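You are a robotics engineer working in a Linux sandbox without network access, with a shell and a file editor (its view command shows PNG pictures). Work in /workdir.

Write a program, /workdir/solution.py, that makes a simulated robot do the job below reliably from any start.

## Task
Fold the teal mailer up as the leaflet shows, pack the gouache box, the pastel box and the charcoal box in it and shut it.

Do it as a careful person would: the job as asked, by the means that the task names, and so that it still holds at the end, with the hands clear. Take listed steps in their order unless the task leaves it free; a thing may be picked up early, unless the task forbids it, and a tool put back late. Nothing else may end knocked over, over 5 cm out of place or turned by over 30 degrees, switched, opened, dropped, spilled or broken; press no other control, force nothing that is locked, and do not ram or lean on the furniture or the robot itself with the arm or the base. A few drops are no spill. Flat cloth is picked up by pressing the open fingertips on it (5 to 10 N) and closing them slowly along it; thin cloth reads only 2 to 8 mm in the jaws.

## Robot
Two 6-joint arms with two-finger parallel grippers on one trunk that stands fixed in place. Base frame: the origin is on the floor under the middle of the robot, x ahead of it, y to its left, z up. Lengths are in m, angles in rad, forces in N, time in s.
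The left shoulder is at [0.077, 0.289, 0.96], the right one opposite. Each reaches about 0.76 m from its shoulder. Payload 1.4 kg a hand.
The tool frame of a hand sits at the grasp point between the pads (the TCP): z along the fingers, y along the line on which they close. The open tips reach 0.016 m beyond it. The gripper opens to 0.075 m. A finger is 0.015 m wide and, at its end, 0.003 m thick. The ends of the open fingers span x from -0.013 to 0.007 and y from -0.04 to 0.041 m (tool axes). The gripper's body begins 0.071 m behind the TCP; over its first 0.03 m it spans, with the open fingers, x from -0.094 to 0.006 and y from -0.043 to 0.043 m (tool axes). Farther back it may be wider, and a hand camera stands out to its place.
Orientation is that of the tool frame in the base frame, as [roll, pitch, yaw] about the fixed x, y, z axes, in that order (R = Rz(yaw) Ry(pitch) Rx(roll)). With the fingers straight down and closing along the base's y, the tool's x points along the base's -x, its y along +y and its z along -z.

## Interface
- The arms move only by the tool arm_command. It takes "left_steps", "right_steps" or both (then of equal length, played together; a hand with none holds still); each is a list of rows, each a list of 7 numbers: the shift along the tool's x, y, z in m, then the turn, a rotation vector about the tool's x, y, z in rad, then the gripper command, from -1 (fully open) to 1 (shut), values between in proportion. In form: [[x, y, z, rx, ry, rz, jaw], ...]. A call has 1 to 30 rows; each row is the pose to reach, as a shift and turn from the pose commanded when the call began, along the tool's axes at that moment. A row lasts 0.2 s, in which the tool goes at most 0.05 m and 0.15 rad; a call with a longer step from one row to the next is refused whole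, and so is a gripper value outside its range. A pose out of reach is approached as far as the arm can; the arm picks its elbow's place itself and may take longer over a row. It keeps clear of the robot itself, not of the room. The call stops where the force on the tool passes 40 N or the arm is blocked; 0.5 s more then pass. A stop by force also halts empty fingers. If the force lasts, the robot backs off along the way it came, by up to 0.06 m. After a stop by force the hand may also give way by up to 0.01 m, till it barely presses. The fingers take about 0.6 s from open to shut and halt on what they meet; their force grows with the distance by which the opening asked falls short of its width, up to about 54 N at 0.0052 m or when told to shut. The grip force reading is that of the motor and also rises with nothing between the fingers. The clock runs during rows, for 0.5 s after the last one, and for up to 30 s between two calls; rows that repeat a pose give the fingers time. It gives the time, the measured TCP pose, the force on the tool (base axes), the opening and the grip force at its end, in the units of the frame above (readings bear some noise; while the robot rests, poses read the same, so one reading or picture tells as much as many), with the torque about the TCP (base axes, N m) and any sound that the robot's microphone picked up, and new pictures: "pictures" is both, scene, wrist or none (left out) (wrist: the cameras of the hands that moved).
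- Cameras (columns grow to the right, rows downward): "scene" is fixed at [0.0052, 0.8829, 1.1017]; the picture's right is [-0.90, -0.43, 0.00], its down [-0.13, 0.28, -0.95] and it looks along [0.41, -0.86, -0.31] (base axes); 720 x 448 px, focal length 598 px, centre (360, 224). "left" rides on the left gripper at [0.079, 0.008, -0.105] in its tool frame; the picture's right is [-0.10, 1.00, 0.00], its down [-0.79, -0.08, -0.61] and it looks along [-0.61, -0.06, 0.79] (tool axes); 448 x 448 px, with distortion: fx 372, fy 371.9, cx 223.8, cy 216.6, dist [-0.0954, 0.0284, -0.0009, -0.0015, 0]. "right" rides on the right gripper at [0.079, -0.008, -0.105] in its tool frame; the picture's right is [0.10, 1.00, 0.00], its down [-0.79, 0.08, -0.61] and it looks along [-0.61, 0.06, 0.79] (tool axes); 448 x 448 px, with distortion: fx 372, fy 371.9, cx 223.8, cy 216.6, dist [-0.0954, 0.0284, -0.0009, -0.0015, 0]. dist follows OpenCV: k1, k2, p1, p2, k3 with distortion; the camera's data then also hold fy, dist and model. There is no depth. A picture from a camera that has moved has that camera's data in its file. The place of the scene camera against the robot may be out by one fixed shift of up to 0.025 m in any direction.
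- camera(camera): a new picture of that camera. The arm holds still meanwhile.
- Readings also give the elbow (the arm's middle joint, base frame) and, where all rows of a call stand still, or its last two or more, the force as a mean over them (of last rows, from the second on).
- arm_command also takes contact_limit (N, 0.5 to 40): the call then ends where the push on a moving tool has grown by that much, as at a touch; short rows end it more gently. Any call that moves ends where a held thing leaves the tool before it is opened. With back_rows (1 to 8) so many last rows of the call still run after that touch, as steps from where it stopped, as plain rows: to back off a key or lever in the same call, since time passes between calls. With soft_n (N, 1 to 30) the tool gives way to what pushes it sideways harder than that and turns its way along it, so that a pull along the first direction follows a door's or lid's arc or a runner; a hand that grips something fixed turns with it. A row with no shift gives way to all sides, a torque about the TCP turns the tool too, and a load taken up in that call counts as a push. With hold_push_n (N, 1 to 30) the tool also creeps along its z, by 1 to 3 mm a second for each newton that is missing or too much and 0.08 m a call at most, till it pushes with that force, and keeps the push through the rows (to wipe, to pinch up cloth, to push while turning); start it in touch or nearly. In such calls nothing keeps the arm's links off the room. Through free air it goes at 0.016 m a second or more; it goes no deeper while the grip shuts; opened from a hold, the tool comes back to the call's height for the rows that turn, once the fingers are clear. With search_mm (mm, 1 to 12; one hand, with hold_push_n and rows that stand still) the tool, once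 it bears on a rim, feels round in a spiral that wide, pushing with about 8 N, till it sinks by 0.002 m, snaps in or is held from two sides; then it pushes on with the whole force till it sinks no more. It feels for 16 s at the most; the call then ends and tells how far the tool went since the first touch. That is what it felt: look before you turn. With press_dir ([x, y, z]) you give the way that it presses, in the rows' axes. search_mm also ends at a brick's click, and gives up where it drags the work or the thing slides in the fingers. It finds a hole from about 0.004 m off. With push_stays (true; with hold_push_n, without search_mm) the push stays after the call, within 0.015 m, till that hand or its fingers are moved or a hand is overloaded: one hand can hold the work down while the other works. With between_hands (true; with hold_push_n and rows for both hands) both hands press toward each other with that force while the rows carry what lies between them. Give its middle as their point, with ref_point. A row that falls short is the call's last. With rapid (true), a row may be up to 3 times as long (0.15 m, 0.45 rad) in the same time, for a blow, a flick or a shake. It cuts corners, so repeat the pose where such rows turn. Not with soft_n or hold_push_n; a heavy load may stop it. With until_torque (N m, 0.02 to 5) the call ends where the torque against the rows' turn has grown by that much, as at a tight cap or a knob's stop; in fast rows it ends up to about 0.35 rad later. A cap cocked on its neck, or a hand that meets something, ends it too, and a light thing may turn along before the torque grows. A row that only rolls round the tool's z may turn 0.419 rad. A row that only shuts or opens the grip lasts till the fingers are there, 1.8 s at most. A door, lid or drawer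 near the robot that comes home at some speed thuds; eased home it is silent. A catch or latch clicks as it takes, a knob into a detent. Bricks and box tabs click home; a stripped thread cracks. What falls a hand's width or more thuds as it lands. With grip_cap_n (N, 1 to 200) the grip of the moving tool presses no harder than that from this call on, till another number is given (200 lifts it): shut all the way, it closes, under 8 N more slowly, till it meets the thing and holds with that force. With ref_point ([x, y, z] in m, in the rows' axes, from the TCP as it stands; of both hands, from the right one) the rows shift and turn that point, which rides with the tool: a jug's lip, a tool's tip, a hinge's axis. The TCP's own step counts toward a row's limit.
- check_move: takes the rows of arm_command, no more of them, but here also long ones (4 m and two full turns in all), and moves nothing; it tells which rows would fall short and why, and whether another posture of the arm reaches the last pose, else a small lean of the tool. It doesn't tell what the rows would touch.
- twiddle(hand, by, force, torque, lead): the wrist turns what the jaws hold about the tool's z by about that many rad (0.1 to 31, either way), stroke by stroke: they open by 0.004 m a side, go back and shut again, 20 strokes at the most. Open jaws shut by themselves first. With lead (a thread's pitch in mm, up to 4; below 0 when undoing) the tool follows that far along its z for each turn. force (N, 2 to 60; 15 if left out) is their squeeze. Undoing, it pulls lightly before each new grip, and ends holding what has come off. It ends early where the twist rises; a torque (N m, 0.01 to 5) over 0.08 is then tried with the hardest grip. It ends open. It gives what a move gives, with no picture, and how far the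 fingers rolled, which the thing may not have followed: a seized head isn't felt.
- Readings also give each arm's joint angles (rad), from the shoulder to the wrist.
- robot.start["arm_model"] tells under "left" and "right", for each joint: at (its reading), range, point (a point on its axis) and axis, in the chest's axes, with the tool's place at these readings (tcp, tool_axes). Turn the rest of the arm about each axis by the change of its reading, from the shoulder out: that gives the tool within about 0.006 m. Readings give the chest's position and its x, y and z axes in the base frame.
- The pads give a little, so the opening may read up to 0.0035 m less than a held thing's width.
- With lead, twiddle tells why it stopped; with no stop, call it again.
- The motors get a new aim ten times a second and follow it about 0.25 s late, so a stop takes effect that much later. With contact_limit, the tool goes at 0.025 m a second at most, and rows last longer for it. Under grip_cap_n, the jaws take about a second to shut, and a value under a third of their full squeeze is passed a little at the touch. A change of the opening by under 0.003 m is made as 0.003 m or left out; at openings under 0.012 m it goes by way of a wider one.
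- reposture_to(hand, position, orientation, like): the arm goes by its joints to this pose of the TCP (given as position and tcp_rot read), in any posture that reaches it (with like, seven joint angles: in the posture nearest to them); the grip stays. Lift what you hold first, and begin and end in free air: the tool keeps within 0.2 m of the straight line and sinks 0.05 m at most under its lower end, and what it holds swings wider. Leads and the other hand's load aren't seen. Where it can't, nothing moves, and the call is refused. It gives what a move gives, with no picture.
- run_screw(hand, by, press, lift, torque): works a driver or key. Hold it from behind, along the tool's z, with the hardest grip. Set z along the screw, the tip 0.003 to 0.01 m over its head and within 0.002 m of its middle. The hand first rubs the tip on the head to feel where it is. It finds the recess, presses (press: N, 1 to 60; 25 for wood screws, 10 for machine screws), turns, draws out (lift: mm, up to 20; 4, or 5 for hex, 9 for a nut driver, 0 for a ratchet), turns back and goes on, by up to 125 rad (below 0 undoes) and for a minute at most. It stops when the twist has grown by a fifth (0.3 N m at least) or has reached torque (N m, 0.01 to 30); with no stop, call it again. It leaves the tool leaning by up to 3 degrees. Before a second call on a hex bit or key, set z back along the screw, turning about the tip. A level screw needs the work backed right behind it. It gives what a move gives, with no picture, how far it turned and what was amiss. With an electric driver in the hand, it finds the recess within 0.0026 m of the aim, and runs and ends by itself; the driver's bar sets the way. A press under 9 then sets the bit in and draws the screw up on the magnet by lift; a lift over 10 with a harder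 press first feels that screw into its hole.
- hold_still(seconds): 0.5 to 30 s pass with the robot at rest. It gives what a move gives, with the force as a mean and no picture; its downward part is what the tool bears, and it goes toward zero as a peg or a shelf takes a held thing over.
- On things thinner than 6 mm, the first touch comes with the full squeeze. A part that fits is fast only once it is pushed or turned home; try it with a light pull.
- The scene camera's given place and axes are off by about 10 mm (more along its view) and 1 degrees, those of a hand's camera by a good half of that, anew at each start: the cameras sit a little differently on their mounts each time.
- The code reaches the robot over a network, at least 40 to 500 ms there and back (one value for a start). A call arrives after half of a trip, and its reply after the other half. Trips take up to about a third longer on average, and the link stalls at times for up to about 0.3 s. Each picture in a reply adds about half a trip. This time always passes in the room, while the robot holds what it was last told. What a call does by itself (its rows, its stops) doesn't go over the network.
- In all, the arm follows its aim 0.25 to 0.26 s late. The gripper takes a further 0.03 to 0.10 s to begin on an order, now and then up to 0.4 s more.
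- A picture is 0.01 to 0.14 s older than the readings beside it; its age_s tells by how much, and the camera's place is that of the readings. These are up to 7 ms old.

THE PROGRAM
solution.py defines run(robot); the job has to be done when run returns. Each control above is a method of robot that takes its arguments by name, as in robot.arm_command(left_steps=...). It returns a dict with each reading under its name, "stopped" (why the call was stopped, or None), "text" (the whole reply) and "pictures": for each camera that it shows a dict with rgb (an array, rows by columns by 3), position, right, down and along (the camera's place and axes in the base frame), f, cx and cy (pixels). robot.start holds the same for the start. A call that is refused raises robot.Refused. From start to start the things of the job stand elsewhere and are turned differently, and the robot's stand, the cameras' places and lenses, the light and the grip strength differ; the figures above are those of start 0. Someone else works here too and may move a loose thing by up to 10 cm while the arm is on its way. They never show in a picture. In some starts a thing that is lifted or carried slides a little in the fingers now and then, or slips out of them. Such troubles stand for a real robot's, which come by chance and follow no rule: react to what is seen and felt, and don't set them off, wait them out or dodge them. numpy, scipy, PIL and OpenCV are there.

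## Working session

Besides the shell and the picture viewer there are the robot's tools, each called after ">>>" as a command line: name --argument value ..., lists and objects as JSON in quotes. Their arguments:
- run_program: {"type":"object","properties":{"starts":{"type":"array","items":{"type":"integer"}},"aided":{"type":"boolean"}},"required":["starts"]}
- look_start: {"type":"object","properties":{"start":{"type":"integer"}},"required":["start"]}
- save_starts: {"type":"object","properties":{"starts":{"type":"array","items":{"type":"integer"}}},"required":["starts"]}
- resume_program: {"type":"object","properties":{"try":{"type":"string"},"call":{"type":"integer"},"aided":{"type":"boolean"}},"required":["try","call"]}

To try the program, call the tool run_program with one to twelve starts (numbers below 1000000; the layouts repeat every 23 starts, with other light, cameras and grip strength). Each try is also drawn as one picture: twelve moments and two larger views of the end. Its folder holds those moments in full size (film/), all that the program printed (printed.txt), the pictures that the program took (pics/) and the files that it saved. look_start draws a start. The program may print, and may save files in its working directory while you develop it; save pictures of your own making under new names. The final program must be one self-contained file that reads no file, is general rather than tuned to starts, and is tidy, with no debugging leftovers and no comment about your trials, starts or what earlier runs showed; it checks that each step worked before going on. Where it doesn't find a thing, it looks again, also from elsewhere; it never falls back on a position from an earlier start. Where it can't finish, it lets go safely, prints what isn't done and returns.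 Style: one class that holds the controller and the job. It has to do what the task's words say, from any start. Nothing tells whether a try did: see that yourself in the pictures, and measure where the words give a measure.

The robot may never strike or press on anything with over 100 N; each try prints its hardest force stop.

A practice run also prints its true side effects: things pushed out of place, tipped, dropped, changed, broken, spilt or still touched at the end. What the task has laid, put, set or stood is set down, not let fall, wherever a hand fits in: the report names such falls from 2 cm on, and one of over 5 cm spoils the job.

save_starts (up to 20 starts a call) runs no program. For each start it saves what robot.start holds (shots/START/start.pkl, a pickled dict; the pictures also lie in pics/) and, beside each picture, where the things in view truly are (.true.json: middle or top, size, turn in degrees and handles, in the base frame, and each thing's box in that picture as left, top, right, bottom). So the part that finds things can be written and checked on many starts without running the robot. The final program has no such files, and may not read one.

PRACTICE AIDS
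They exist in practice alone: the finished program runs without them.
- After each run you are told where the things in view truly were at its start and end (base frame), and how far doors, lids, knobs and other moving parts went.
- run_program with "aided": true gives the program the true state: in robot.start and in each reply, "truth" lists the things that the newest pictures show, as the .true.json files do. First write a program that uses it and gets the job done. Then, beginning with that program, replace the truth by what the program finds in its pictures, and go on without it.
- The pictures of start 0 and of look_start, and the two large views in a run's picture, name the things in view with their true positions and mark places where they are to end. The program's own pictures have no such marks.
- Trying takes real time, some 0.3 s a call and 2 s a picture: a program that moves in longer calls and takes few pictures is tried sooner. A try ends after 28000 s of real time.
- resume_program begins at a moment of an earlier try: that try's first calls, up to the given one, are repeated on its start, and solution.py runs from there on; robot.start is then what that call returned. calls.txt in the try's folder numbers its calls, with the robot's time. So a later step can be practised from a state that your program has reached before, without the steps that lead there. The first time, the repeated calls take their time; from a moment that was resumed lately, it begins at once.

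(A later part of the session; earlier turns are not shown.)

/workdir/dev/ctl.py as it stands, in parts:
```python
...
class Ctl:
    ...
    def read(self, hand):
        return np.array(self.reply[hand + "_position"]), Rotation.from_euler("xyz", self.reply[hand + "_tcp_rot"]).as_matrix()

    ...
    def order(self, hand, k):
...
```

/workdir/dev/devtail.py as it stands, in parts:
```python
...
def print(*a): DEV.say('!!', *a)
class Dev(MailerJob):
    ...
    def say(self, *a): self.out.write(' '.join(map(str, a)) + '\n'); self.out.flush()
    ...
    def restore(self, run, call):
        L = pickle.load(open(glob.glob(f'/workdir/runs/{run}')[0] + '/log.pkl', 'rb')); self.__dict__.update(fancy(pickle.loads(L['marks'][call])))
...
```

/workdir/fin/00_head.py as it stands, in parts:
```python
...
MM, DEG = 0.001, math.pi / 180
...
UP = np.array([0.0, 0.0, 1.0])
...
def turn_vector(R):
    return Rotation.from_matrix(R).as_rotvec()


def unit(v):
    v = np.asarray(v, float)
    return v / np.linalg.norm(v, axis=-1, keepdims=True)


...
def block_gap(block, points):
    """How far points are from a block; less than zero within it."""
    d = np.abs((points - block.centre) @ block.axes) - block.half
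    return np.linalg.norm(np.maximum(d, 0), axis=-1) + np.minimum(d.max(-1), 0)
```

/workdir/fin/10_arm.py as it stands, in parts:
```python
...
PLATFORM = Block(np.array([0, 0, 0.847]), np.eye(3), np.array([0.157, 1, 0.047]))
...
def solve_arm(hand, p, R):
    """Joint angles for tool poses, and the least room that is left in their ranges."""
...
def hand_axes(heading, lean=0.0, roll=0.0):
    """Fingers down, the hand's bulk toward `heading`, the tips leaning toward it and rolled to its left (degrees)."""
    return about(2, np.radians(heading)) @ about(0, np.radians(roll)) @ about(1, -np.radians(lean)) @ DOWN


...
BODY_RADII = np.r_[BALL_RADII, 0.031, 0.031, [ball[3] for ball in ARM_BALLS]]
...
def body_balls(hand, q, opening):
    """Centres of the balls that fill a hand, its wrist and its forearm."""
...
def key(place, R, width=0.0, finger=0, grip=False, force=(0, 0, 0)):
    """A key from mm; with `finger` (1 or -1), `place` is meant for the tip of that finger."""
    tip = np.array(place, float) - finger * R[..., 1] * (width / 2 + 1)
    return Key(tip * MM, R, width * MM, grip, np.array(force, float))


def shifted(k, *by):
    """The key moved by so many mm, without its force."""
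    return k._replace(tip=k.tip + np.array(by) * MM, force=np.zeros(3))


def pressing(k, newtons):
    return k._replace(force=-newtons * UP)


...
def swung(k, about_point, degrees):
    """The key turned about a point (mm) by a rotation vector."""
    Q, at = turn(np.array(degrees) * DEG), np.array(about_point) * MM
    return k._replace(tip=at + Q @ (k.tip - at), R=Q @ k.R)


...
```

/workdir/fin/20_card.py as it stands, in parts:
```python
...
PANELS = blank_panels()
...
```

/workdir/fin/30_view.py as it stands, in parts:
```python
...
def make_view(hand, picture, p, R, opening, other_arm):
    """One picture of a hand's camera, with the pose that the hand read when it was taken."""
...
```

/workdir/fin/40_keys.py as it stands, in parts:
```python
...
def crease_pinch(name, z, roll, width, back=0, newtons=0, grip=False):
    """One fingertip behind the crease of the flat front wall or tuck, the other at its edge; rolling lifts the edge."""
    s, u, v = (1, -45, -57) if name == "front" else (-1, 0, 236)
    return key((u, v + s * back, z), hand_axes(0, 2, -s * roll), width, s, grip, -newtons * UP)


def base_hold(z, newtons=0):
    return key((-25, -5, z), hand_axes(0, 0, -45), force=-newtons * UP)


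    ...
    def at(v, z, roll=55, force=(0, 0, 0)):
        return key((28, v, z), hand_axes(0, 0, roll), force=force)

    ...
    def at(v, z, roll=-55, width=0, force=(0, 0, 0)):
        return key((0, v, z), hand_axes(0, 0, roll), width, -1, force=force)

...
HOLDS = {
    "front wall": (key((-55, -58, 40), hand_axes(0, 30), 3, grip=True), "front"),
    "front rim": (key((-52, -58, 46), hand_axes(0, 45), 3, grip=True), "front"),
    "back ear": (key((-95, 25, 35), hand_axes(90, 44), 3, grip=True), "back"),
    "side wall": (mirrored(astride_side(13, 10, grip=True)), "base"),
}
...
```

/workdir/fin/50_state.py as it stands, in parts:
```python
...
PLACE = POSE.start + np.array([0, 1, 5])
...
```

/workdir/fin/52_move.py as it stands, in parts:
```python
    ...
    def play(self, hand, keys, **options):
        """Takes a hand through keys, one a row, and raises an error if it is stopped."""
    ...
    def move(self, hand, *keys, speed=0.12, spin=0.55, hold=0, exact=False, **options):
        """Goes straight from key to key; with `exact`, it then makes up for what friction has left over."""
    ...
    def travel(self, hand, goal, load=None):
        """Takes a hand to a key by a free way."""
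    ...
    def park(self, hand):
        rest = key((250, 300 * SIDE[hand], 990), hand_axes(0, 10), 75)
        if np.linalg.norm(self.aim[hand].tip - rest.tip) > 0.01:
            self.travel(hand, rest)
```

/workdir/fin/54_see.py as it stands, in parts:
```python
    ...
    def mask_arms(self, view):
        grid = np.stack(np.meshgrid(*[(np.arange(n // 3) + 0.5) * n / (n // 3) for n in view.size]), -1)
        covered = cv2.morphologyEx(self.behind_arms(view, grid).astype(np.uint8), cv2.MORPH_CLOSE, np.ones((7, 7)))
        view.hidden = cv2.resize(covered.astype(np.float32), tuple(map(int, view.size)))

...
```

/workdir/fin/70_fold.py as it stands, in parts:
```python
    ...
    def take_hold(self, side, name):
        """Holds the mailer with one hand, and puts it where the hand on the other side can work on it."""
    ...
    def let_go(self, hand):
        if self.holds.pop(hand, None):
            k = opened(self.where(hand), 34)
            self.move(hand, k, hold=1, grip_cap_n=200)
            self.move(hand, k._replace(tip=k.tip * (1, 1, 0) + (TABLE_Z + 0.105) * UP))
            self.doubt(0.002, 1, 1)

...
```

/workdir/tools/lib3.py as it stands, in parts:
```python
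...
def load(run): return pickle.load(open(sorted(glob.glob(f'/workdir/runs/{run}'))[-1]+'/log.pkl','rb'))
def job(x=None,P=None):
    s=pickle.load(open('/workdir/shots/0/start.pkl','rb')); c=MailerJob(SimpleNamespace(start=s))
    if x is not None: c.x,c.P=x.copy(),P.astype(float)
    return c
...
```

```bash
cd /workdir && cat >> tools/lib3.py <<'E'
def view(c,d):
    pic=dict(d['picture'])
    if np.ndim(pic['rgb'])<3: pic['rgb']=cv2.imdecode(pic['rgb'],1)
    v=make_view(d['hand'],pic,d['p'],d['R'],d['opening'],d['other']); c.mask_arms(v); return v
def fancy(v):
    if isinstance(v, tuple) and v and isinstance(v[0], str) and v[0][0] == '@': return globals()[v[0][1:]](*v[1:])
    if isinstance(v, dict): return {k: fancy(x) for k, x in v.items()}
    if isinstance(v, list): return [fancy(x) for x in v]
    return v
def at_mark(L,call):
    c=job(); c.__dict__.update(fancy(pickle.loads(L['marks'][call]))); return c
E
cat > tools/q1.py <<'E'
exec(open('/workdir/tools/lib3.py').read())
L=load('057_start1')
def off(c,h,k):
    p0,R0,_=c.order(h,k._replace(force=np.zeros(3))); p,R,_=c.order(h,k)
    q0=solve_arm(h,p0,R0)[0]; q=solve_arm(h,p,R)[0]
    print(h,(p-p0)*1000,np.linalg.norm(p-p0).round(3),np.degrees(turn_vector(R@R0.T)),q-q0,q0)
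c=at_mark(L,331)
off(c,'left',c.at('right',pressing(HOLDS['back ear'][0],15))[0])
off(c,'right',c.at('left',pressing(HOLDS['front wall'][0],9))[0])
c=at_mark(L,171)
off(c,'right',c.at('right',crease_pinch('front',3,-1.5,67,0,24))[0])
off(c,'left',c.at('right',crease_pinch('tuck',3,-1.5,67,0,24))[0])
off(c,'left',c.at('right',base_hold(3,20))[0])
c.x[PLACE]=(.445,.04,-89*DEG)
off(c,'left',c.at('right',pressing(HOLDS['back ear'][0],15))[0])
print(c.places)
E
python3 tools/q1.py; grep -n "blocked" runs/*/log.txt | head; grep -n "def move" -A22 dev/ctl.py | head -60
```

```text
left [-88.078  26.954 -74.869] 0.119 [ 6.126 20.451 -0.363] [ 0.     0.087  0.06   0.226 -0.012  0.001] [-0.32   0.576  0.498 -1.884  0.081  0.058]
right [-27.081 -29.545 -38.546] 0.056 [-7.227  6.206 -0.615] [ 0.     0.053  0.034  0.078 -0.025 -0.001] [ 0.728  0.691  0.098 -1.299  0.307  0.522]
right [-23.492 -30.98  -43.556] 0.058 [-7.572  3.277  0.345] [-0.     0.101  0.052 -0.036 -0.082  0.009] [ 0.555  0.668  0.293 -1.058  0.022 -0.651]
left [-24.83    2.221 -45.017] 0.051 [0.341 4.246 0.049] [-0.     0.103  0.05  -0.078 -0.002  0.001] [-0.101  0.742  0.165 -0.975  0.009  0.019]
left [-31.956  55.294 -75.266] 0.099 [17.923  2.715  0.717] [-0.     0.101  0.051  0.073  0.249 -0.07 ] [-0.478  0.859  0.231 -1.486 -0.688  0.532]
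left [-76.647  31.106 -64.485] 0.105 [ 6.806 18.273 -1.731] [-0.     0.08   0.056  0.202 -0.055 -0.   ] [-0.493  0.51   0.599 -1.849  0.381  0.392]
{'walls': array([ 0.397, -0.006, -0.039]), 'right ears': array([ 0.461,  0.07 , -1.829]), 'left ears': array([ 0.422,  0.045, -1.709]), 'right side': array([ 0.377,  0.054, -1.796]), 'left side': array([ 0.423,  0.04 , -1.657]), 'packing': array([ 0.417,  0.047, -1.515]), 'left wing': array([ 0.44 ,  0.06 , -1.571]), 'right wing': array([ 0.416,  0.058, -1.88 ]), 'tuck': array([ 0.44 ,  0.06 , -1.571]), 'shutting': array([ 0.41 ,  0.024, -1.795])}
runs/057_start1/log.txt:56:   stop 337 stopped in row 3 (left hand): the arm was blocked; the comma
runs/057_start1/log.txt:57:!! right side wall: the left hand was stopped: stopped in row 3 (left hand): the arm was blocked; the commanded pose is now the measured one
runs/057_start1/log.txt:62:   stop 363 stopped in row 3 (left hand): the arm was blocked; the comma
runs/057_start1/log.txt:63:!! right side wall: the left hand was stopped: stopped in row 3 (left hand): the arm was blocked; the commanded pose is now the measured one
runs/057_start1/log.txt:68:   stop 389 stopped in row 3 (left hand): the arm was blocked; the comma
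runs/057_start1/log.txt:69:!! right side wall: the left hand was stopped: stopped in row 3 (left hand): the arm was blocked; the commanded pose is now the measured one
runs/057_start1/log.txt:74:   stop 415 stopped in row 3 (left hand): the arm was blocked; the comma
runs/057_start1/log.txt:75:!! right side wall: the left hand was stopped: stopped in row 3 (left hand): the arm was blocked; the commanded pose is now the measured one
runs/057_start1/log.txt:80:   stop 442 stopped in row 3 (left hand): the arm was blocked; the comma
runs/057_start1/log.txt:81:!! right side wall: the left hand was stopped: stopped in row 3 (left hand): the arm was blocked; the commanded pose is now the measured one
12:def moved(k, o, Q):
13-    return k._replace(tip=o + Q @ k.tip, R=Q @ k.R, force=Q @ k.force)
14-
15-
16-def arc(name, flat, **angles):
17-    R, t = panel_frames({k.replace('_', ' '): v * DEG for k, v in angles.items()})[name]
18-    return (R @ (np.array(flat, float) * MM) + t) / MM
19-
20-
21-class Ctl:
22-    def __init__(self, robot):
23-        self.robot, self.reply = robot, robot.start
24-        self.belief = Belief()
25-        self.command = {h: self.read(h) for h in HANDS}
26-        self.jaw = {h: -1.0 for h in HANDS}
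27-        self.aim = {h: self.where(h) for h in HANDS}
28-        self.calls = 0
29-        self.log = []
30-        self.truth = {}
31-        self.note(robot.start)
32-        self.out = open('log.txt', 'w')
33-
34-    def say(self, *a):
--
131:    def move(self, hand, *keys, speed=0.12, spin=0.55, hold=0, exact=0, **options):
132-        r = self.play({hand: self.rows(hand, keys, speed, spin, hold)}, **options)
133-        for _ in range(exact):
134-            miss = keys[-1].tip - self.where(hand).tip
135-            if np.linalg.norm(miss) < 0.002: break
136-            r = self.play({hand: self.rows(hand, [self.aim[hand]._replace(tip=self.aim[hand].tip + miss)], .05)})
137-        return r
138-
139-    def shift(self, hand, d, **kw):
140-        k = self.aim[hand]
141-        return self.move(hand, k._replace(tip=k.tip + d, force=np.zeros(3)), **kw)
142-
143-    def swing(self, hand, goal, **options):
144-        a, b = solve_arm(hand, *self.command[hand])[0], solve_arm(hand, *self.order(hand, goal))[0]
145-        p, R = chain(hand, a + (b - a) * np.linspace(0, 1, 21)[:, None])[2:]
146-        n = int(np.ceil(20 * max(np.linalg.norm(np.diff(p, axis=0), axis=1).max() / 0.04, np.linalg.norm(turn_vector(np.swapaxes(R[:-1], 1, 2) @ R[1:]), axis=1).max() / 0.13)) or 1)
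147-        poses = [self.belief.true_pose(hand, *chain(hand, a + (b - a) * k / n)[2:]) for k in range(1, n + 1)]
148-        return self.play({hand: [goal._replace(tip=p + R @ TIP, R=R) for p, R in poses]}, **options)
149-
150-    def view(self, hand, r=None):
151-        r = r or self.call('camera', camera=hand)
152-        return View(hand, r['pictures'][hand], *self.read(hand), self.reply[hand + '_gripper_width'])
153-
```

```bash
cd /workdir && sed -n 62,130p dev/ctl.py; grep -n "upright\|down\|lift" runs/04[2-5]*/log.txt | head -20
```

```text
        self.note(r)
        return r

    def read(self, hand):
        return np.array(self.reply[hand + "_position"]), Rotation.from_euler("xyz", self.reply[hand + "_tcp_rot"]).as_matrix()

    def where(self, hand):
        p, R = self.belief.true_pose(hand, *self.read(hand))
        return Key(p + R @ TIP, R, self.reply[hand + '_gripper_width'], self.jaw[hand], np.zeros(3))

    def order(self, hand, k):
        p, R = self.belief.pose_to_read(hand, k.tip - k.R @ TIP, k.R)
        q, m = solve_arm(hand, p, R)
        if k.force.any():
            points, axes, _, _ = chain(hand, q)
            q = q + np.cross(axes, p + R @ TIP - points) @ k.force / STIFFNESS
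            p, R = chain(hand, q)[2:]
            m = min(m, solve_arm(hand, p, R)[1])
        if m < 0: raise RuntimeError(f'{hand} out of reach {q} {m}')
        return p, R

    def play(self, paths, **options):
        count = max(map(len, paths.values()))
        paths = {h: rows + rows[-1:] * (count - len(rows)) for h, rows in paths.items()}
        poses = {h: [self.order(h, k) for k in rows] for h, rows in paths.items()}
        lead = max(int(max(np.linalg.norm(rows[0][0] - self.command[h][0]) / .045, np.linalg.norm(turn_vector(self.command[h][1].T @ rows[0][1])) / .14)) for h, rows in poses.items())
        for h in poses if lead else ():
            (p0, R0), (p1, R1) = self.command[h], poses[h][0]
            poses[h] = [(p0 + (p1 - p0) * t, R0 @ turn(turn_vector(R0.T @ R1) * t)) for t in np.arange(1, lead + 1) / (lead + 1)] + poses[h]
            paths[h] = paths[h][:1] * lead + paths[h]
        count += lead
        pictures, loose = options.pop('pictures', 'none'), options.pop('loose', 3)
        k = 0
        while k < count:
            n = min(30, count - k)
            for h in poses:
                for i in range(n):
                    if np.linalg.norm(turn_vector(self.command[h][1].T @ poses[h][k + i][1])) > 1.6:
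                        n = max(i, 1); break
            steps = {}
            for h in poses:
                p0, R0 = self.command[h]
                steps[h + '_steps'] = [[*map(float, R0.T @ (p - p0)), *map(float, turn_vector(R0.T @ R)), float(row.jaw)] for (p, R), row in zip(poses[h][k:k + n], paths[h][k:k + n])]
            k += n
            r = self.call('arm_command', **steps, **options, pictures=pictures if k == count else 'none')
            short = [key for key in r if 'reach' in key]
            for h in poses:
                self.command[h], self.aim[h], self.jaw[h] = poses[h][k - 1], paths[h][k - 1], paths[h][k - 1].jaw
            if r['stopped'] and 'held thing left' in r['stopped'] and loose > 0:
                self.say('(left)'); aims = dict(self.aim); row = int(r['stopped'].split('row ')[1].split()[0])
                for h in HANDS: self.command[h] = self.read(h)
                return self.play({h: paths[h][k - n + row - 1:] if h in paths else [aims[h]] for h in HANDS}, pictures=pictures, loose=loose - 1, **options)
            if r['stopped'] or short:
                self.say('STOP', self.calls, r['stopped'], [(key[:5], r[key][:90]) for key in short])
                for h in (HANDS if r['stopped'] else poses): self.command[h], self.aim[h] = self.read(h), self.where(h)
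                break
        return r

    def rows(self, hand, keys, speed=0.12, spin=0.55, hold=0):
        a, out = self.aim[hand], []
        for b in keys:
            rv = turn_vector(a.R.T @ b.R)
            n = int(np.ceil(5 * max(0.01, np.linalg.norm(b.tip - a.tip) / speed, np.linalg.norm(rv) / spin, np.linalg.norm(b.force - a.force) / 25)))
            for t in np.arange(1, n + 1) / n:
                w = a.width + (b.width - a.width) * t
                out.append(Key(a.tip + (b.tip - a.tip) * t, a.R @ turn(rv * t), w, b.jaw if 1 in (a.jaw, b.jaw) else 1 - 2 * w / OPENING, a.force + (b.force - a.force) * t))
            a = b
        return out + out[-1:] * hold

runs/042_start1/log.txt:2:upright #247 l:-93,17,29 A89,46,-0 w2.1 g57 F0,3,13 | 0,2,2 y0 t0 bw=92 
runs/042_start1/log.txt:8:lift #258 l:-98,24,36 A93,48,-5 w2.1 g57 F2,5,0 r:263,-5,7 A83,5,55 w0.0 g38 F0,0,1 | -1,2,7 y1 t3 low=3 
runs/042_start1/log.txt:9:down #260 l:-96,16,29 A90,46,2 w2.1 g57 F-1,-2,18 r:218,-4,9 A83,5,54 w0.0 g38 F2,3,-2 | -4,1,1 y1 t0 lbe=91 low=1 riw=7 row=2 rwt=8 
runs/045_start1/log.txt:4:down #280 r:L90,-4,15 R100,-4,15 A89,21,-1 w8.5 g57 F-0,-2,12 | 0,0,3 y0 t1 fw=86 lbe=83 rwt=71 
runs/045_start1/log.txt:5:lift #283 r:L90,-3,17 R101,-3,16 A88,22,4 w8.5 g57 F1,-1,2 l:-263,-5,8 A97,5,-55 w0.0 g43 F1,-2,0 | -0,-2,8 y0 t4 
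runs/045_start1/log.txt:6:down #285 r:L90,-7,12 R100,-7,12 A90,21,-3 w8.5 g57 F4,-3,18 l:-217,-4,12 A97,5,-55 w0.0 g42 F-1,2,-2 | 2,-1,1 y0 t0 liw=4 low=8 lwt=5 rwt=72 
```

```bash
cd /workdir && cat > dev/f3.py <<'E'
def exp(c):
    c.restore('057_start1', 331); c.TRUST = True
    try: c.take_hold('right', 'back ear')
    except RuntimeError as e: c.say(e)
    k = c.at('right', swung(HOLDS['back ear'][0], PANELS['back'][1] / MM, PANELS['back'][2] * 4))[0]
    for steps in ((5, 10, 12, 14, 15, 17, 19, 22), (10, 15), (12,), (13,), (14,)):
        try:
            c.move('left', k)
            for f in steps:
                c.move('left', pressing(k, f)); c.say(f, (c.command['left'][0] - c.read('left')[0]).round(3), turn_vector(c.command['left'][1] @ c.read('left')[1].T).round(2), c.reply['left_ft_force'])
            c.move('left', pressing(k, f), hold=8); c.say('held')
        except RuntimeError as e: c.say(f, e, c.reply['text'][:300])
E
./mk2 dev/f3.py
```

```text
(no output)
```

>>> resume_program --try "057_start1" --call 331 --aided true

```text
start 1: the program ran to its end; ended at 652 s after 19 calls; force stops 0; side effects: gift box front is still touched; gift box left back ear is still touched; picture: runs/058_start1/film.png
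truly, at the start (base frame, m): teal mailer middle [0.419, 0.068, 0.741], turned -85.0 degrees; gouache box middle [0.509, -0.245, 0.748], turned -118.0 degrees; teal mailer inside top [0.423, 0.069, 0.743], turned -85.0 degrees; pastel box middle [0.284, -0.202, 0.748], turned 100.0 degrees; charcoal box middle [0.386, -0.265, 0.748], turned -82.0 degrees; teal mailer front wall middle [0.328, 0.06, 0.741], turned to 0.0 degrees (shut 90.0, open 0.0); teal mailer right inner wall middle [0.439, -0.136, 0.741], turned to 0.0 degrees (shut 90.0, open 0.0); teal mailer right front ear middle [0.34, -0.061, 0.741], turned to -0.0 degrees (shut 90.0, open 0.0); teal mailer right wall top middle [0.435, -0.1, 0.741], turned to 0.0 degrees (shut 90.0, open 0.0); teal mailer left front ear middle [0.317, 0.18, 0.741], turned to -0.0 degrees (shut 90.0, open 0.0); teal mailer right outer wall middle [0.432, -0.063, 0.741], turned to -0.0 degrees (shut 90.0, open 0.0); teal mailer left outer wall middle [0.407, 0.2, 0.741], turned to -0.0 degrees (shut 90.0, open 0.0); teal mailer right back ear middle [0.522, -0.044, 0.741], turned to 0.0 degrees (shut 90.0, open 0.0); teal mailer left wall top middle [0.404, 0.236, 0.741], turned to 0.0 degrees (shut 90.0, open 0.0); teal mailer back wall middle [0.512, 0.077, 0.741], turned to -0.0 degrees (shut 90.0, open 0.0); leaflet middle [0.694, -0.328, 0.873], turned -90.0 degrees
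truly, at the end (base frame, m): teal mailer middle [0.475, 0.074, 0.743], turned -105.0 degrees; gouache box middle [0.274, -0.413, 0.748], turned 89.0 degrees; teal mailer inside top [0.479, 0.073, 0.745], turned -105.0 degrees; pastel box middle [0.439, -0.385, 0.748], turned -133.0 degrees; charcoal box middle [0.529, -0.402, 0.748], turned 78.0 degrees; teal mailer left back ear middle [0.529, 0.158, 0.775], turned to 90.0 degrees (shut 90.0, open 0.0); teal mailer right front ear middle [0.42, -0.011, 0.775], turned to 85.6 degrees (shut 90.0, open 0.0); teal mailer left front ear middle [0.468, 0.175, 0.774], turned to 89.5 degrees (shut 90.0, open 0.0); teal mailer left outer wall middle [0.509, 0.202, 0.743], turned to 0.5 degrees (shut 90.0, open 0.0); teal mailer front wall middle [0.419, 0.089, 0.775], turned to 91.2 degrees (shut 90.0, open 0.0); teal mailer left lid wing middle [0.554, 0.17, 0.869], turned to 0.1 degrees (shut 90.0, open 0.0); teal mailer left wall top middle [0.518, 0.238, 0.743], turned to -0.2 degrees (shut 90.0, open 0.0); teal mailer right back ear middle [0.481, -0.029, 0.776], turned to 82.6 degrees (shut 90.0, open 0.0); teal mailer back wall middle [0.531, 0.06, 0.778], turned to 92.0 degrees (shut 90.0, open 0.0); teal mailer right outer wall middle [0.442, -0.054, 0.744], turned to -0.1 degrees (shut 90.0, open 0.0); teal mailer left inner wall middle [0.527, 0.273, 0.743], turned to -0.1 degrees (shut 90.0, open 0.0)
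truly, parts that move: teal mailer front wall turns from 90 (shut) to 0 (open) degrees: 0 at the start, 0 to 146.6 on the way, 91.2 at the end; teal mailer right inner wall turns from 90 (shut) to 0 (open) degrees: 0 at the start, 0 to 0.1 on the way, -0 at the end; teal mailer right front ear turns from 90 (shut) to 0 (open) degrees: -0 at the start, -24 to 147.9 on the way, 85.6 at the end; teal mailer right wall top turns from 90 (shut) to 0 (open) degrees: 0 at the start, -0.1 to 0 on the way, -0 at the end; teal mailer left front ear turns from 90 (shut) to 0 (open) degrees: -0 at the start, -24 to 154.3 on the way, 89.5 at the end; teal mailer right outer wall turns from 90 (shut) to 0 (open) degrees: -0 at the start, -0.1 to 0.7 on the way, -0.1 at the end; teal mailer left outer wall turns from 90 (shut) to 0 (open) degrees: -0 at the start, -0 to 0.5 on the way, 0.5 at the end; teal mailer right back ear turns from 90 (shut) to 0 (open) degrees: 0 at the start, -16.9 to 142.9 on the way, 82.6 at the end
```

```bash
cd /workdir && cat runs/058_start1/log.txt | cut -c1-420
```

```text
  take_hold right back ear
   stop 337 stopped in row 3 (left hand): the arm was blocked; the comma
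the left hand was stopped: stopped in row 3 (left hand): the arm was blocked; the commanded pose is now the measured one
5 [-0.028  0.01  -0.03 ] [ 0.05  0.12 -0.  ] [2.5, -0.5, 7.9]
10 [-0.056  0.019 -0.054] [ 0.09  0.23 -0.  ] [1.5, -0.1, 11.4]
   stop 341 stopped in row 1 (left hand): the arm was blocked; the comma
12 the left hand was stopped: stopped in row 1 (left hand): the arm was blocked; the commanded pose is now the measured one time: 639.1
left_position: [0.5162, 0.1596, 0.7988]
left_tcp_rot: [-3.137, 0.897, 2.925]
left_ft_force: [-0.3, -0.5, 0.9]
left_wrist_torque: [-0.03, -0.05, 0.03]
left_gripper_width: 0.0021
left_grasp_force: 57.2
left_joint angles: [0.318, 0.571, 0.0, 2.15, -0.475, 1.644, 0.063]
left_elbow: [0.2141, 
10 [-0.057  0.019 -0.055] [ 0.09  0.23 -0.  ] [6.4, -0.9, 7.9]
   stop 344 stopped in row 1 (left hand): the arm was blocked; the comma
15 the left hand was stopped: stopped in row 1 (left hand): the arm was blocked; the commanded pose is now the measured one time: 642.8
left_position: [0.5153, 0.1599, 0.7983]
left_tcp_rot: [-3.134, 0.899, 2.927]
left_ft_force: [-0.2, -0.1, 1.3]
left_wrist_torque: [-0.04, -0.08, -0.02]
left_gripper_width: 0.0021
left_grasp_force: 57.5
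left_joint angles: [0.318, 0.569, 0.0, 2.157, -0.482, 1.644, 0.065]
left_elbow: [0.214,
   stop 346 stopped in row 3 (left hand): the arm was blocked; the comma
12 the left hand was stopped: stopped in row 3 (left hand): the arm was blocked; the commanded pose is now the measured one time: 645.6
left_position: [0.5155, 0.1583, 0.7987]
left_tcp_rot: [-3.135, 0.901, 2.923]
left_ft_force: [-0.7, 0.4, 0.5]
left_wrist_torque: [-0.05, -0.06, -0.02]
left_gripper_width: 0.0021
left_grasp_force: 56.9
left_joint angles: [0.321, 0.569, 0.0, 2.154, -0.48, 1.644, 0.065]
left_elbow: [0.214, 0
   stop 348 stopped in row 3 (left hand): the arm was blocked; the comma
13 the left hand was stopped: stopped in row 3 (left hand): the arm was blocked; the commanded pose is now the measured one time: 648.5
left_position: [0.5155, 0.1581, 0.7989]
left_tcp_rot: [-3.131, 0.9, 2.927]
left_ft_force: [0.5, -0.3, -0.1]
left_wrist_torque: [0.01, -0.04, 0.01]
left_gripper_width: 0.0021
left_grasp_force: 56.9
left_joint angles: [0.321, 0.569, 0.0, 2.155, -0.482, 1.644, 0.066]
left_elbow: [0.214, 0.2
   stop 350 stopped in row 3 (left hand): the arm was blocked; the comma
14 the left hand was stopped: stopped in row 3 (left hand): the arm was blocked; the commanded pose is now the measured one time: 651.5
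left_position: [0.5156, 0.157, 0.7994]
left_tcp_rot: [-3.126, 0.904, 2.929]
left_ft_force: [0.6, 0.5, 0.2]
left_wrist_torque: [-0.07, -0.07, -0.02]
left_gripper_width: 0.0021
left_grasp_force: 57.0
left_joint angles: [0.323, 0.569, 0.0, 2.155, -0.485, 1.642, 0.068]
left_elbow: [0.2141, 0
END F=92 B=92 L=-0 T=13 lo=0 lt=-0 li=-0 lfe=90 lbe=90 lw=0 ro=-0 rt=-0 ri=-0 rfe=86 rbe=83 rw=0
calls 350 robot time 651.5 real 24 done: ['left ears']
```

```bash
cd /workdir && cat > dev/f3.py <<'E'
def exp(c):
    c.restore('057_start1', 331); c.TRUST = True
    try: c.take_hold('right', 'back ear')
    except RuntimeError as e: pass
    k = c.at('right', swung(HOLDS['back ear'][0], PANELS['back'][1] / MM, PANELS['back'][2] * 4))[0]
    def test(h, k):
        last = ''
        try:
            c.move(h, k)
            for f in (6, 10, 12, 14, 16, 18, 20, 23, 26, 30):
                c.move(h, pressing(k, f)); d = c.command[h][0] - c.read(h)[0]
                last = f"{f} {d.round(3)} {np.linalg.norm(d):.3f} {np.linalg.norm(turn_vector(c.command[h][1] @ c.read(h)[1].T)):.2f} {(solve_arm(h, *c.command[h])[0] - solve_arm(h, *c.read(h))[0]).round(2)} q{solve_arm(h, *c.command[h])[0].round(2)} {c.reply[h + '_ft_force']}"
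        except RuntimeError as e: pass
        c.say(last)
        c.move(h, k)
    c.let_go('right'); c.park('right'); test('left', k)
    c.let_go('left'); c.park('left')
    for x, y, hd, lean, roll in ((420, -200, 10, 44, 0), (480, -200, 10, 44, 0), (480, -200, 10, 20, 0), (420, -200, 10, 0, 45), (380, -200, 10, 0, 0)):
        k = key((x, y, 740), hand_axes(hd, lean, roll))
        try: c.travel('right', shifted(k, 0, 0, 50)); test('right', k); c.move('right', shifted(k, 0, 0, 50))
        except RuntimeError as e: c.say(e)
E
./mk2 dev/f3.py
```

```text
(no output)
```

>>> resume_program --try "057_start1" --call 331 --aided true

```text
start 1: the program ran to its end; ended at 724 s after 74 calls; force stops 1, the hardest at 40 N; side effects: none; picture: runs/059_start1/film.png
truly, at the start (base frame, m): teal mailer middle [0.419, 0.068, 0.741], turned -85.0 degrees; gouache box middle [0.509, -0.245, 0.748], turned -118.0 degrees; teal mailer inside top [0.423, 0.069, 0.743], turned -85.0 degrees; pastel box middle [0.284, -0.202, 0.748], turned 100.0 degrees; charcoal box middle [0.386, -0.265, 0.748], turned -82.0 degrees; teal mailer front wall middle [0.328, 0.06, 0.741], turned to 0.0 degrees (shut 90.0, open 0.0); teal mailer right inner wall middle [0.439, -0.136, 0.741], turned to 0.0 degrees (shut 90.0, open 0.0); teal mailer right front ear middle [0.34, -0.061, 0.741], turned to -0.0 degrees (shut 90.0, open 0.0); teal mailer right wall top middle [0.435, -0.1, 0.741], turned to 0.0 degrees (shut 90.0, open 0.0); teal mailer left front ear middle [0.317, 0.18, 0.741], turned to -0.0 degrees (shut 90.0, open 0.0); teal mailer right outer wall middle [0.432, -0.063, 0.741], turned to -0.0 degrees (shut 90.0, open 0.0); teal mailer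 left outer wall middle [0.407, 0.2, 0.741], turned to -0.0 degrees (shut 90.0, open 0.0); teal mailer right back ear middle [0.522, -0.044, 0.741], turned to 0.0 degrees (shut 90.0, open 0.0); teal mailer left wall top middle [0.404, 0.236, 0.741], turned to 0.0 degrees (shut 90.0, open 0.0); teal mailer back wall middle [0.512, 0.077, 0.741], turned to -0.0 degrees (shut 90.0, open 0.0); leaflet middle [0.694, -0.328, 0.873], turned -90.0 degrees
truly, at the end (base frame, m): teal mailer middle [0.475, 0.076, 0.741], turned -102.0 degrees; pastel box middle [0.439, -0.385, 0.748], turned -133.0 degrees; charcoal box middle [0.529, -0.402, 0.748], turned 78.0 degrees; teal mailer right inner wall middle [0.431, -0.124, 0.742], turned to -0.0 degrees (shut 90.0, open 0.0); teal mailer right wall top middle [0.438, -0.089, 0.742], turned to -0.0 degrees (shut 90.0, open 0.0); teal mailer right outer wall middle [0.446, -0.053, 0.742], turned to 0.1 degrees (shut 90.0, open 0.0); teal mailer right front ear middle [0.421, -0.011, 0.775], turned to 85.6 degrees (shut 90.0, open 0.0); teal mailer right back ear middle [0.49, -0.028, 0.777], turned to 82.6 degrees (shut 90.0, open 0.0); teal mailer right lid wing middle [0.524, -0.049, 0.865], turned to 0.2 degrees (shut 90.0, open 0.0); teal mailer front wall middle [0.416, 0.089, 0.775], turned to 87.8 degrees (shut 90.0, open 0.0); teal mailer back wall middle [0.536, 0.063, 0.775], turned to 83.0 degrees (shut 90.0, open 0.0); teal mailer lid middle [0.548, 0.06, 0.865], turned to -1.2 degrees (shut 90.0, open 0.0); leaflet middle [0.694, -0.328, 0.873], turned -90.0 degrees; violet segment middle [0.309, 0.479, 0.752], turned -101.0 degrees; teal mailer left front ear middle [0.462, 0.176, 0.775], turned to 89.5 degrees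 (shut 90.0, open 0.0); teal mailer tuck flap middle [0.554, 0.059, 0.951], turned to 12.4 degrees (shut 90.0, open 0.0)
truly, parts that move: teal mailer front wall turns from 90 (shut) to 0 (open) degrees: 0 at the start, 0 to 90.8 on the way, 87.8 at the end; teal mailer right inner wall turns from 90 (shut) to 0 (open) degrees: 0 at the start, 0 to 0 on the way, -0 at the end; teal mailer right front ear turns from 90 (shut) to 0 (open) degrees: -0 at the start, -0 to 85.7 on the way, 85.6 at the end; teal mailer right wall top turns from 90 (shut) to 0 (open) degrees: 0 at the start, 0 to 0 on the way, -0 at the end; teal mailer left front ear turns from 90 (shut) to 0 (open) degrees: -0 at the start, -0 to 89.5 on the way, 89.5 at the end; teal mailer right outer wall turns from 90 (shut) to 0 (open) degrees: -0 at the start, -0 to 0.3 on the way, 0.1 at the end; teal mailer left outer wall turns from 90 (shut) to 0 (open) degrees: -0 at the start, -0 to 0.3 on the way, 0.2 at the end; teal mailer right back ear turns from 90 (shut) to 0 (open) degrees: 0 at the start, 0 to 82.6 on the way, 82.6 at the end
```

```bash
cd /workdir && cat runs/059_start1/log.txt | cut -c1-220
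```

```text
  take_hold right back ear
   stop 337 stopped in row 3 (left hand): the arm was blocked; the comma
   stop 345 stopped in row 1 (left hand): the arm was blocked; the comma
12 [-0.067  0.022 -0.062] 0.094 0.30 [-0.    0.07  0.05  0.18  0.   -0.01] q[-0.32  0.64  0.63 -1.84  0.08  0.06] [3.8, -0.8, 14.6]
   stop 359 stopped in row 1 (right hand): the arm was blocked (hand on 
20 [-0.103 -0.032 -0.059] 0.123 0.41 [-0.    0.08  0.06  0.27  0.01  0.  ] q[ 0.3   0.56  1.03 -1.95 -0.06 -0.09] [3.2, 0.8, 17.3]
   stop 371 stopped in row 1 (right hand): the arm was blocked (hand on 
20 [-0.104 -0.029 -0.07 ] 0.129 0.41 [-0.    0.11  0.06  0.24 -0.01  0.01] q[ 0.25  0.69  0.78 -1.81 -0.03 -0.05] [0.2, 1.4, 23.0]
30 [-0.095 -0.025 -0.062] 0.116 0.33 [ 0.    0.13  0.1   0.1  -0.01  0.  ] q[ 0.23  0.88  0.29 -1.16 -0.01 -0.06] [3.8, 1.5, 28.6]
30 [ 0.007 -0.048 -0.091] 0.103 0.38 [ 0.01  0.11  0.04 -0.27 -0.33  0.09] q[-0.04  1.16 -0.1  -0.97  0.43  0.41] [2.6, 0.2, 31.1]
   stop 403 stopped in row 3 (right hand): the force on the tool passed 

END F=88 B=83 L=-1 T=12 lo=0 lt=-0 li=-0 lfe=90 lbe=84 lw=0 ro=0 rt=-0 ri=-0 rfe=86 rbe=83 rw=0
calls 405 robot time 724.2 real 38 done: ['left ears']
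```

```bash
cd /workdir && cat > dev/f3.py <<'E'
def exp(c):
    c.restore('057_start1', 331); c.TRUST = True
    try: c.take_hold('right', 'back ear')
    except RuntimeError as e: pass
    k = c.at('right', swung(HOLDS['back ear'][0], PANELS['back'][1] / MM, PANELS['back'][2] * 4))[0]
    def test(tag, h, k, steps=(6, 10, 12, 14, 16, 18, 20, 23, 26), hold=0, way=-UP, direct=False):
        last = ''
        try:
            c.move(h, k)
            for f in steps:
                t0, p0 = c.reply['time'], c.read(h)[0]
                if direct: c.play(h, [k._replace(force=f * way)])
                else: c.move(h, k._replace(force=f * way), hold=hold)
                d = c.command[h][0] - c.read(h)[0]
                last = f"{f} {np.linalg.norm(d):.3f} {np.linalg.norm(turn_vector(c.command[h][1] @ c.read(h)[1].T)):.2f} {(solve_arm(h, *c.command[h])[0] - solve_arm(h, *c.read(h))[0]).round(2)} {c.reply[h + '_ft_force']} dt{c.reply['time'] - t0:.1f} mv{np.linalg.norm(c.read(h)[0] - p0) / MM:.1f}"
        except RuntimeError as e: last += f' X dt{c.reply["time"] - t0:.1f} ' + str(e)[50:120]
        c.say(tag, last)
        c.move(h, k)
    c.let_go('right'); c.park('right')
    test('ear direct', 'left', k, (18,), direct=True)
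    test('ear tilt', 'left', k, way=unit(-UP + .25 * unit(k.R[:, 2] * (1, 1, 0))))
    c.let_go('left'); c.park('left')
    for tag, grip, hold in (('table hold', False, 6), ('table grip', True, 0)):
        k = key((480, -200, 740), hand_axes(10, 30, 0), grip=grip)
        c.travel('right', shifted(k, 0, 0, 50)); test(tag, 'right', k, hold=hold); c.move('right', shifted(k, 0, 0, 50))
    k = c.at('right', key((0, 10, 3), hand_axes(90, 15)))[0]
    c.park('right'); c.travel('left', shifted(k, 0, 0, 90)); test('left base', 'left', k, hold=6)
E
./mk2 dev/f3.py
```

```text
(no output)
```

>>> resume_program --try "057_start1" --call 331 --aided true

```text
start 1: the program ran to its end; ended at 713 s after 54 calls; force stops 1, the hardest at 40 N; side effects: none; picture: runs/060_start1/film.png
truly, at the start (base frame, m): teal mailer middle [0.419, 0.068, 0.741], turned -85.0 degrees; gouache box middle [0.509, -0.245, 0.748], turned -118.0 degrees; teal mailer inside top [0.423, 0.069, 0.743], turned -85.0 degrees; pastel box middle [0.284, -0.202, 0.748], turned 100.0 degrees; charcoal box middle [0.386, -0.265, 0.748], turned -82.0 degrees; teal mailer front wall middle [0.328, 0.06, 0.741], turned to 0.0 degrees (shut 90.0, open 0.0); teal mailer right inner wall middle [0.439, -0.136, 0.741], turned to 0.0 degrees (shut 90.0, open 0.0); teal mailer right front ear middle [0.34, -0.061, 0.741], turned to -0.0 degrees (shut 90.0, open 0.0); teal mailer right wall top middle [0.435, -0.1, 0.741], turned to 0.0 degrees (shut 90.0, open 0.0); teal mailer left front ear middle [0.317, 0.18, 0.741], turned to -0.0 degrees (shut 90.0, open 0.0); teal mailer right outer wall middle [0.432, -0.063, 0.741], turned to -0.0 degrees (shut 90.0, open 0.0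); teal mailer left outer wall middle [0.407, 0.2, 0.741], turned to -0.0 degrees (shut 90.0, open 0.0); teal mailer right back ear middle [0.522, -0.044, 0.741], turned to 0.0 degrees (shut 90.0, open 0.0); teal mailer left wall top middle [0.404, 0.236, 0.741], turned to 0.0 degrees (shut 90.0, open 0.0); teal mailer back wall middle [0.512, 0.077, 0.741], turned to -0.0 degrees (shut 90.0, open 0.0); leaflet middle [0.694, -0.328, 0.873], turned -90.0 degrees
truly, at the end (base frame, m): teal mailer middle [0.477, 0.075, 0.741], turned -102.0 degrees; gouache box middle [0.274, -0.413, 0.748], turned 89.0 degrees; teal mailer inside top [0.481, 0.074, 0.743], turned -102.0 degrees; pastel box middle [0.439, -0.385, 0.748], turned -133.0 degrees; charcoal box middle [0.529, -0.402, 0.748], turned 78.0 degrees; teal mailer back wall middle [0.545, 0.061, 0.773], turned to 71.7 degrees (shut 90.0, open 0.0); teal mailer front wall middle [0.418, 0.087, 0.775], turned to 87.8 degrees (shut 90.0, open 0.0); teal mailer right back ear middle [0.501, -0.031, 0.78], turned to 82.6 degrees (shut 90.0, open 0.0); teal mailer left front ear middle [0.463, 0.175, 0.775], turned to 89.5 degrees (shut 90.0, open 0.0); teal mailer right front ear middle [0.424, -0.014, 0.775], turned to 85.6 degrees (shut 90.0, open 0.0); teal mailer left back ear middle [0.54, 0.161, 0.78], turned to 84.0 degrees (shut 90.0, open 0.0); teal mailer right outer wall middle [0.451, -0.055, 0.742], turned to 0.0 degrees (shut 90.0, open 0.0); teal mailer lid middle [0.573, 0.055, 0.86], turned to 0.5 degrees (shut 90.0, open 0.0); teal mailer left outer wall middle [0.504, 0.204, 0.742], turned to 0.1 degrees (shut 90.0, open 0.0); teal mailer right wall top middle [0.443, -0.091, 0.742], turned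 to 0.0 degrees (shut 90.0, open 0.0); teal mailer right lid wing middle [0.55, -0.055, 0.86], turned to 0.2 degrees (shut 90.0, open 0.0)
truly, parts that move: teal mailer front wall turns from 90 (shut) to 0 (open) degrees: 0 at the start, 0 to 90.6 on the way, 87.8 at the end; teal mailer right inner wall turns from 90 (shut) to 0 (open) degrees: 0 at the start, 0 to 0 on the way, -0 at the end; teal mailer right front ear turns from 90 (shut) to 0 (open) degrees: -0 at the start, -0 to 85.7 on the way, 85.6 at the end; teal mailer right wall top turns from 90 (shut) to 0 (open) degrees: 0 at the start, 0 to 0 on the way, 0 at the end; teal mailer left front ear turns from 90 (shut) to 0 (open) degrees: -0 at the start, -0 to 89.5 on the way, 89.5 at the end; teal mailer right outer wall turns from 90 (shut) to 0 (open) degrees: -0 at the start, -0 to 0.3 on the way, 0 at the end; teal mailer left outer wall turns from 90 (shut) to 0 (open) degrees: -0 at the start, -0 to 0.3 on the way, 0.1 at the end; teal mailer right back ear turns from 90 (shut) to 0 (open) degrees: 0 at the start, 0 to 82.6 on the way, 82.6 at the end
```

```bash
cd /workdir && grep -v "  stop" runs/060_start1/log.txt | cut -c1-220
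```

```text
  take_hold right back ear
ear direct  X dt2.1 hand): the arm was blocked; the commanded pose is now the measured one
ear tilt 20 0.114 0.35 [-0.    0.1   0.05  0.2   0.   -0.01] [-3.8, 0.5, 18.4] dt1.0 mv0.6 X dt1.5 hand): the arm was blocked; the commanded pose is now the measured one
table hold 26 0.139 0.44 [ 0.    0.12  0.08  0.23 -0.    0.  ] [3.3, 0.9, 22.9] dt2.2 mv0.7
table grip 26 0.140 0.44 [ 0.    0.12  0.09  0.23 -0.    0.  ] [3.9, 1.1, 22.6] dt1.0 mv1.0
eError: the left hand was stopped: stopped in row 4 (left hand): the force on the tool passed its limit at 40 N (the readings are from after the stop); the commanded pose is now the measured one

During handling of the above exception, another exception occurred:

Traceback (most recent call last):
  File "solution.py", line 2278, in run
    try: exp(c)
         ~~~^^^
  File "solution.py", line 2308, in exp
    c.park('right'); c.travel('left', shifted(k, 0, 0, 90)); test('left base', 'left', k, hold=6)
                                                             ~~~~^^^^^^^^^^^^^^^^^^^^^^^^^^^^^^^^
  File "solution.py", line 2297, in test
    except RuntimeError as e: last += f' X dt{c.reply["time"] - t0:.1f} ' + str(e)[50:120]
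                                                                ^^
UnboundLocalError: cannot access local variable 't0' where it is not associated with a value

END F=88 B=72 L=0 T=13 lo=0 lt=-0 li=-0 lfe=90 lbe=84 lw=0 ro=0 rt=0 ri=-0 rfe=86 rbe=83 rw=0
calls 385 robot time 712.7 real 56 done: ['left ears']
```

```bash
cd /workdir && grep "stop" runs/059_start1/calls.txt | head -3; cat > tools/q1.py <<'E'
exec(open('/workdir/tools/lib3.py').read())
L=load('057_start1')
def off(tag,c,h,k):
    p,R,_=c.order(h,k); q=solve_arm(h,p,R)[0]; b=body_balls(h,q,k.width); g=block_gap(PLATFORM,b)-BODY_RADII; i=g[:-3].argmin()
    print(tag,q,'gap',(g[i]*1000).round(),i-len(g),b[i], 'cam',b[-11])
c=at_mark(L,331)
k = c.at('right', swung(HOLDS['back ear'][0], PANELS['back'][1] / MM, PANELS['back'][2] * 4))[0]
for f in (10,12,14): off(f,c,'left',pressing(k,f))
for f in (20,23): off(f'tilt{f}',c,'left',k._replace(force=f*unit(-UP + .25 * unit(k.R[:, 2] * (1, 1, 0)))))
for x in (420,480):
  for f in (20,23): off(f'table{x} {f}',c,'right',pressing(key((x,-200,740),hand_axes(10,44)),f))
off('ok',c,'right',pressing(key((480,-200,740),hand_axes(10,30)),26))
c.x[PLACE]=(.445,.04,-89*DEG)
off('old',c,'left',c.at('right',pressing(HOLDS['back ear'][0],18))[0])
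c.x[PLACE]=c.places['right side']
off('plan',c,'left',c.at('right',pressing(HOLDS['back ear'][0],18))[0])
E
python3 tools/q1.py; grep -h "pose" runs/04[2-4]*/log.txt | head; tail -3 runs/041*/log.txt
```

```text
10 [-0.322  0.63   0.626 -1.874  0.078  0.056] gap 154.0 -11 [0.331 0.207 0.783] cam [0.331 0.207 0.783]
12 [-0.322  0.641  0.634 -1.841  0.076  0.056] gap 144.0 -11 [0.32  0.211 0.78 ] cam [0.32  0.211 0.78 ]
14 [-0.322  0.653  0.642 -1.808  0.075  0.056] gap 134.0 -11 [0.31  0.214 0.778] cam [0.31  0.214 0.778]
tilt20 [-0.321  0.673  0.64  -1.816  0.072  0.057] gap 133.0 -11 [0.309 0.214 0.773] cam [0.309 0.214 0.773]
tilt23 [-0.321  0.688  0.647 -1.783  0.07   0.058] gap 123.0 -11 [0.298 0.218 0.77 ] cam [0.298 0.218 0.77 ]
table420 20 [ 0.301  0.561  1.025 -1.948 -0.06  -0.093] gap 32.0 -11 [ 0.202 -0.248  0.773] cam [ 0.202 -0.248  0.773]
table420 23 [ 0.301  0.575  1.034 -1.902 -0.058 -0.093] gap 20.0 -11 [ 0.189 -0.252  0.775] cam [ 0.189 -0.252  0.775]
table480 20 [ 0.248  0.69   0.78  -1.812 -0.03  -0.055] gap 85.0 -11 [ 0.256 -0.245  0.763] cam [ 0.256 -0.245  0.763]
table480 23 [ 0.248  0.706  0.79  -1.766 -0.029 -0.055] gap 71.0 -11 [ 0.241 -0.249  0.763] cam [ 0.241 -0.249  0.763]
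ok [ 0.24   0.769  0.519 -1.386 -0.016 -0.057] gap 98.0 -11 [ 0.275 -0.241  0.79 ] cam [ 0.275 -0.241  0.79 ]
old [-0.493  0.606  0.666 -1.607  0.315  0.392] gap 83.0 -11 [0.261 0.162 0.79 ] cam [0.261 0.162 0.79 ]
plan [-0.483  0.467  0.907 -1.751  0.175  0.196] gap 40.0 -11 [0.218 0.202 0.8  ] cam [0.218 0.202 0.8  ]
pose [0.445, 0.118, 0.742] -88.0 tilt 0
squeeze #266 r:L73,7,55 R87,7,54 A88,26,4 w11.5 g57 F1,-0,6 | -11,3,2 y0 t0 riw=61 
open #267 r:L65,4,49 R96,4,47 A88,25,4 w29.7 g0 F-1,0,4 | -11,3,1 y0 t0 riw=47 row=89 rwt=96 
pose [0.444, 0.127, 0.741] -89.0 tilt 0
```

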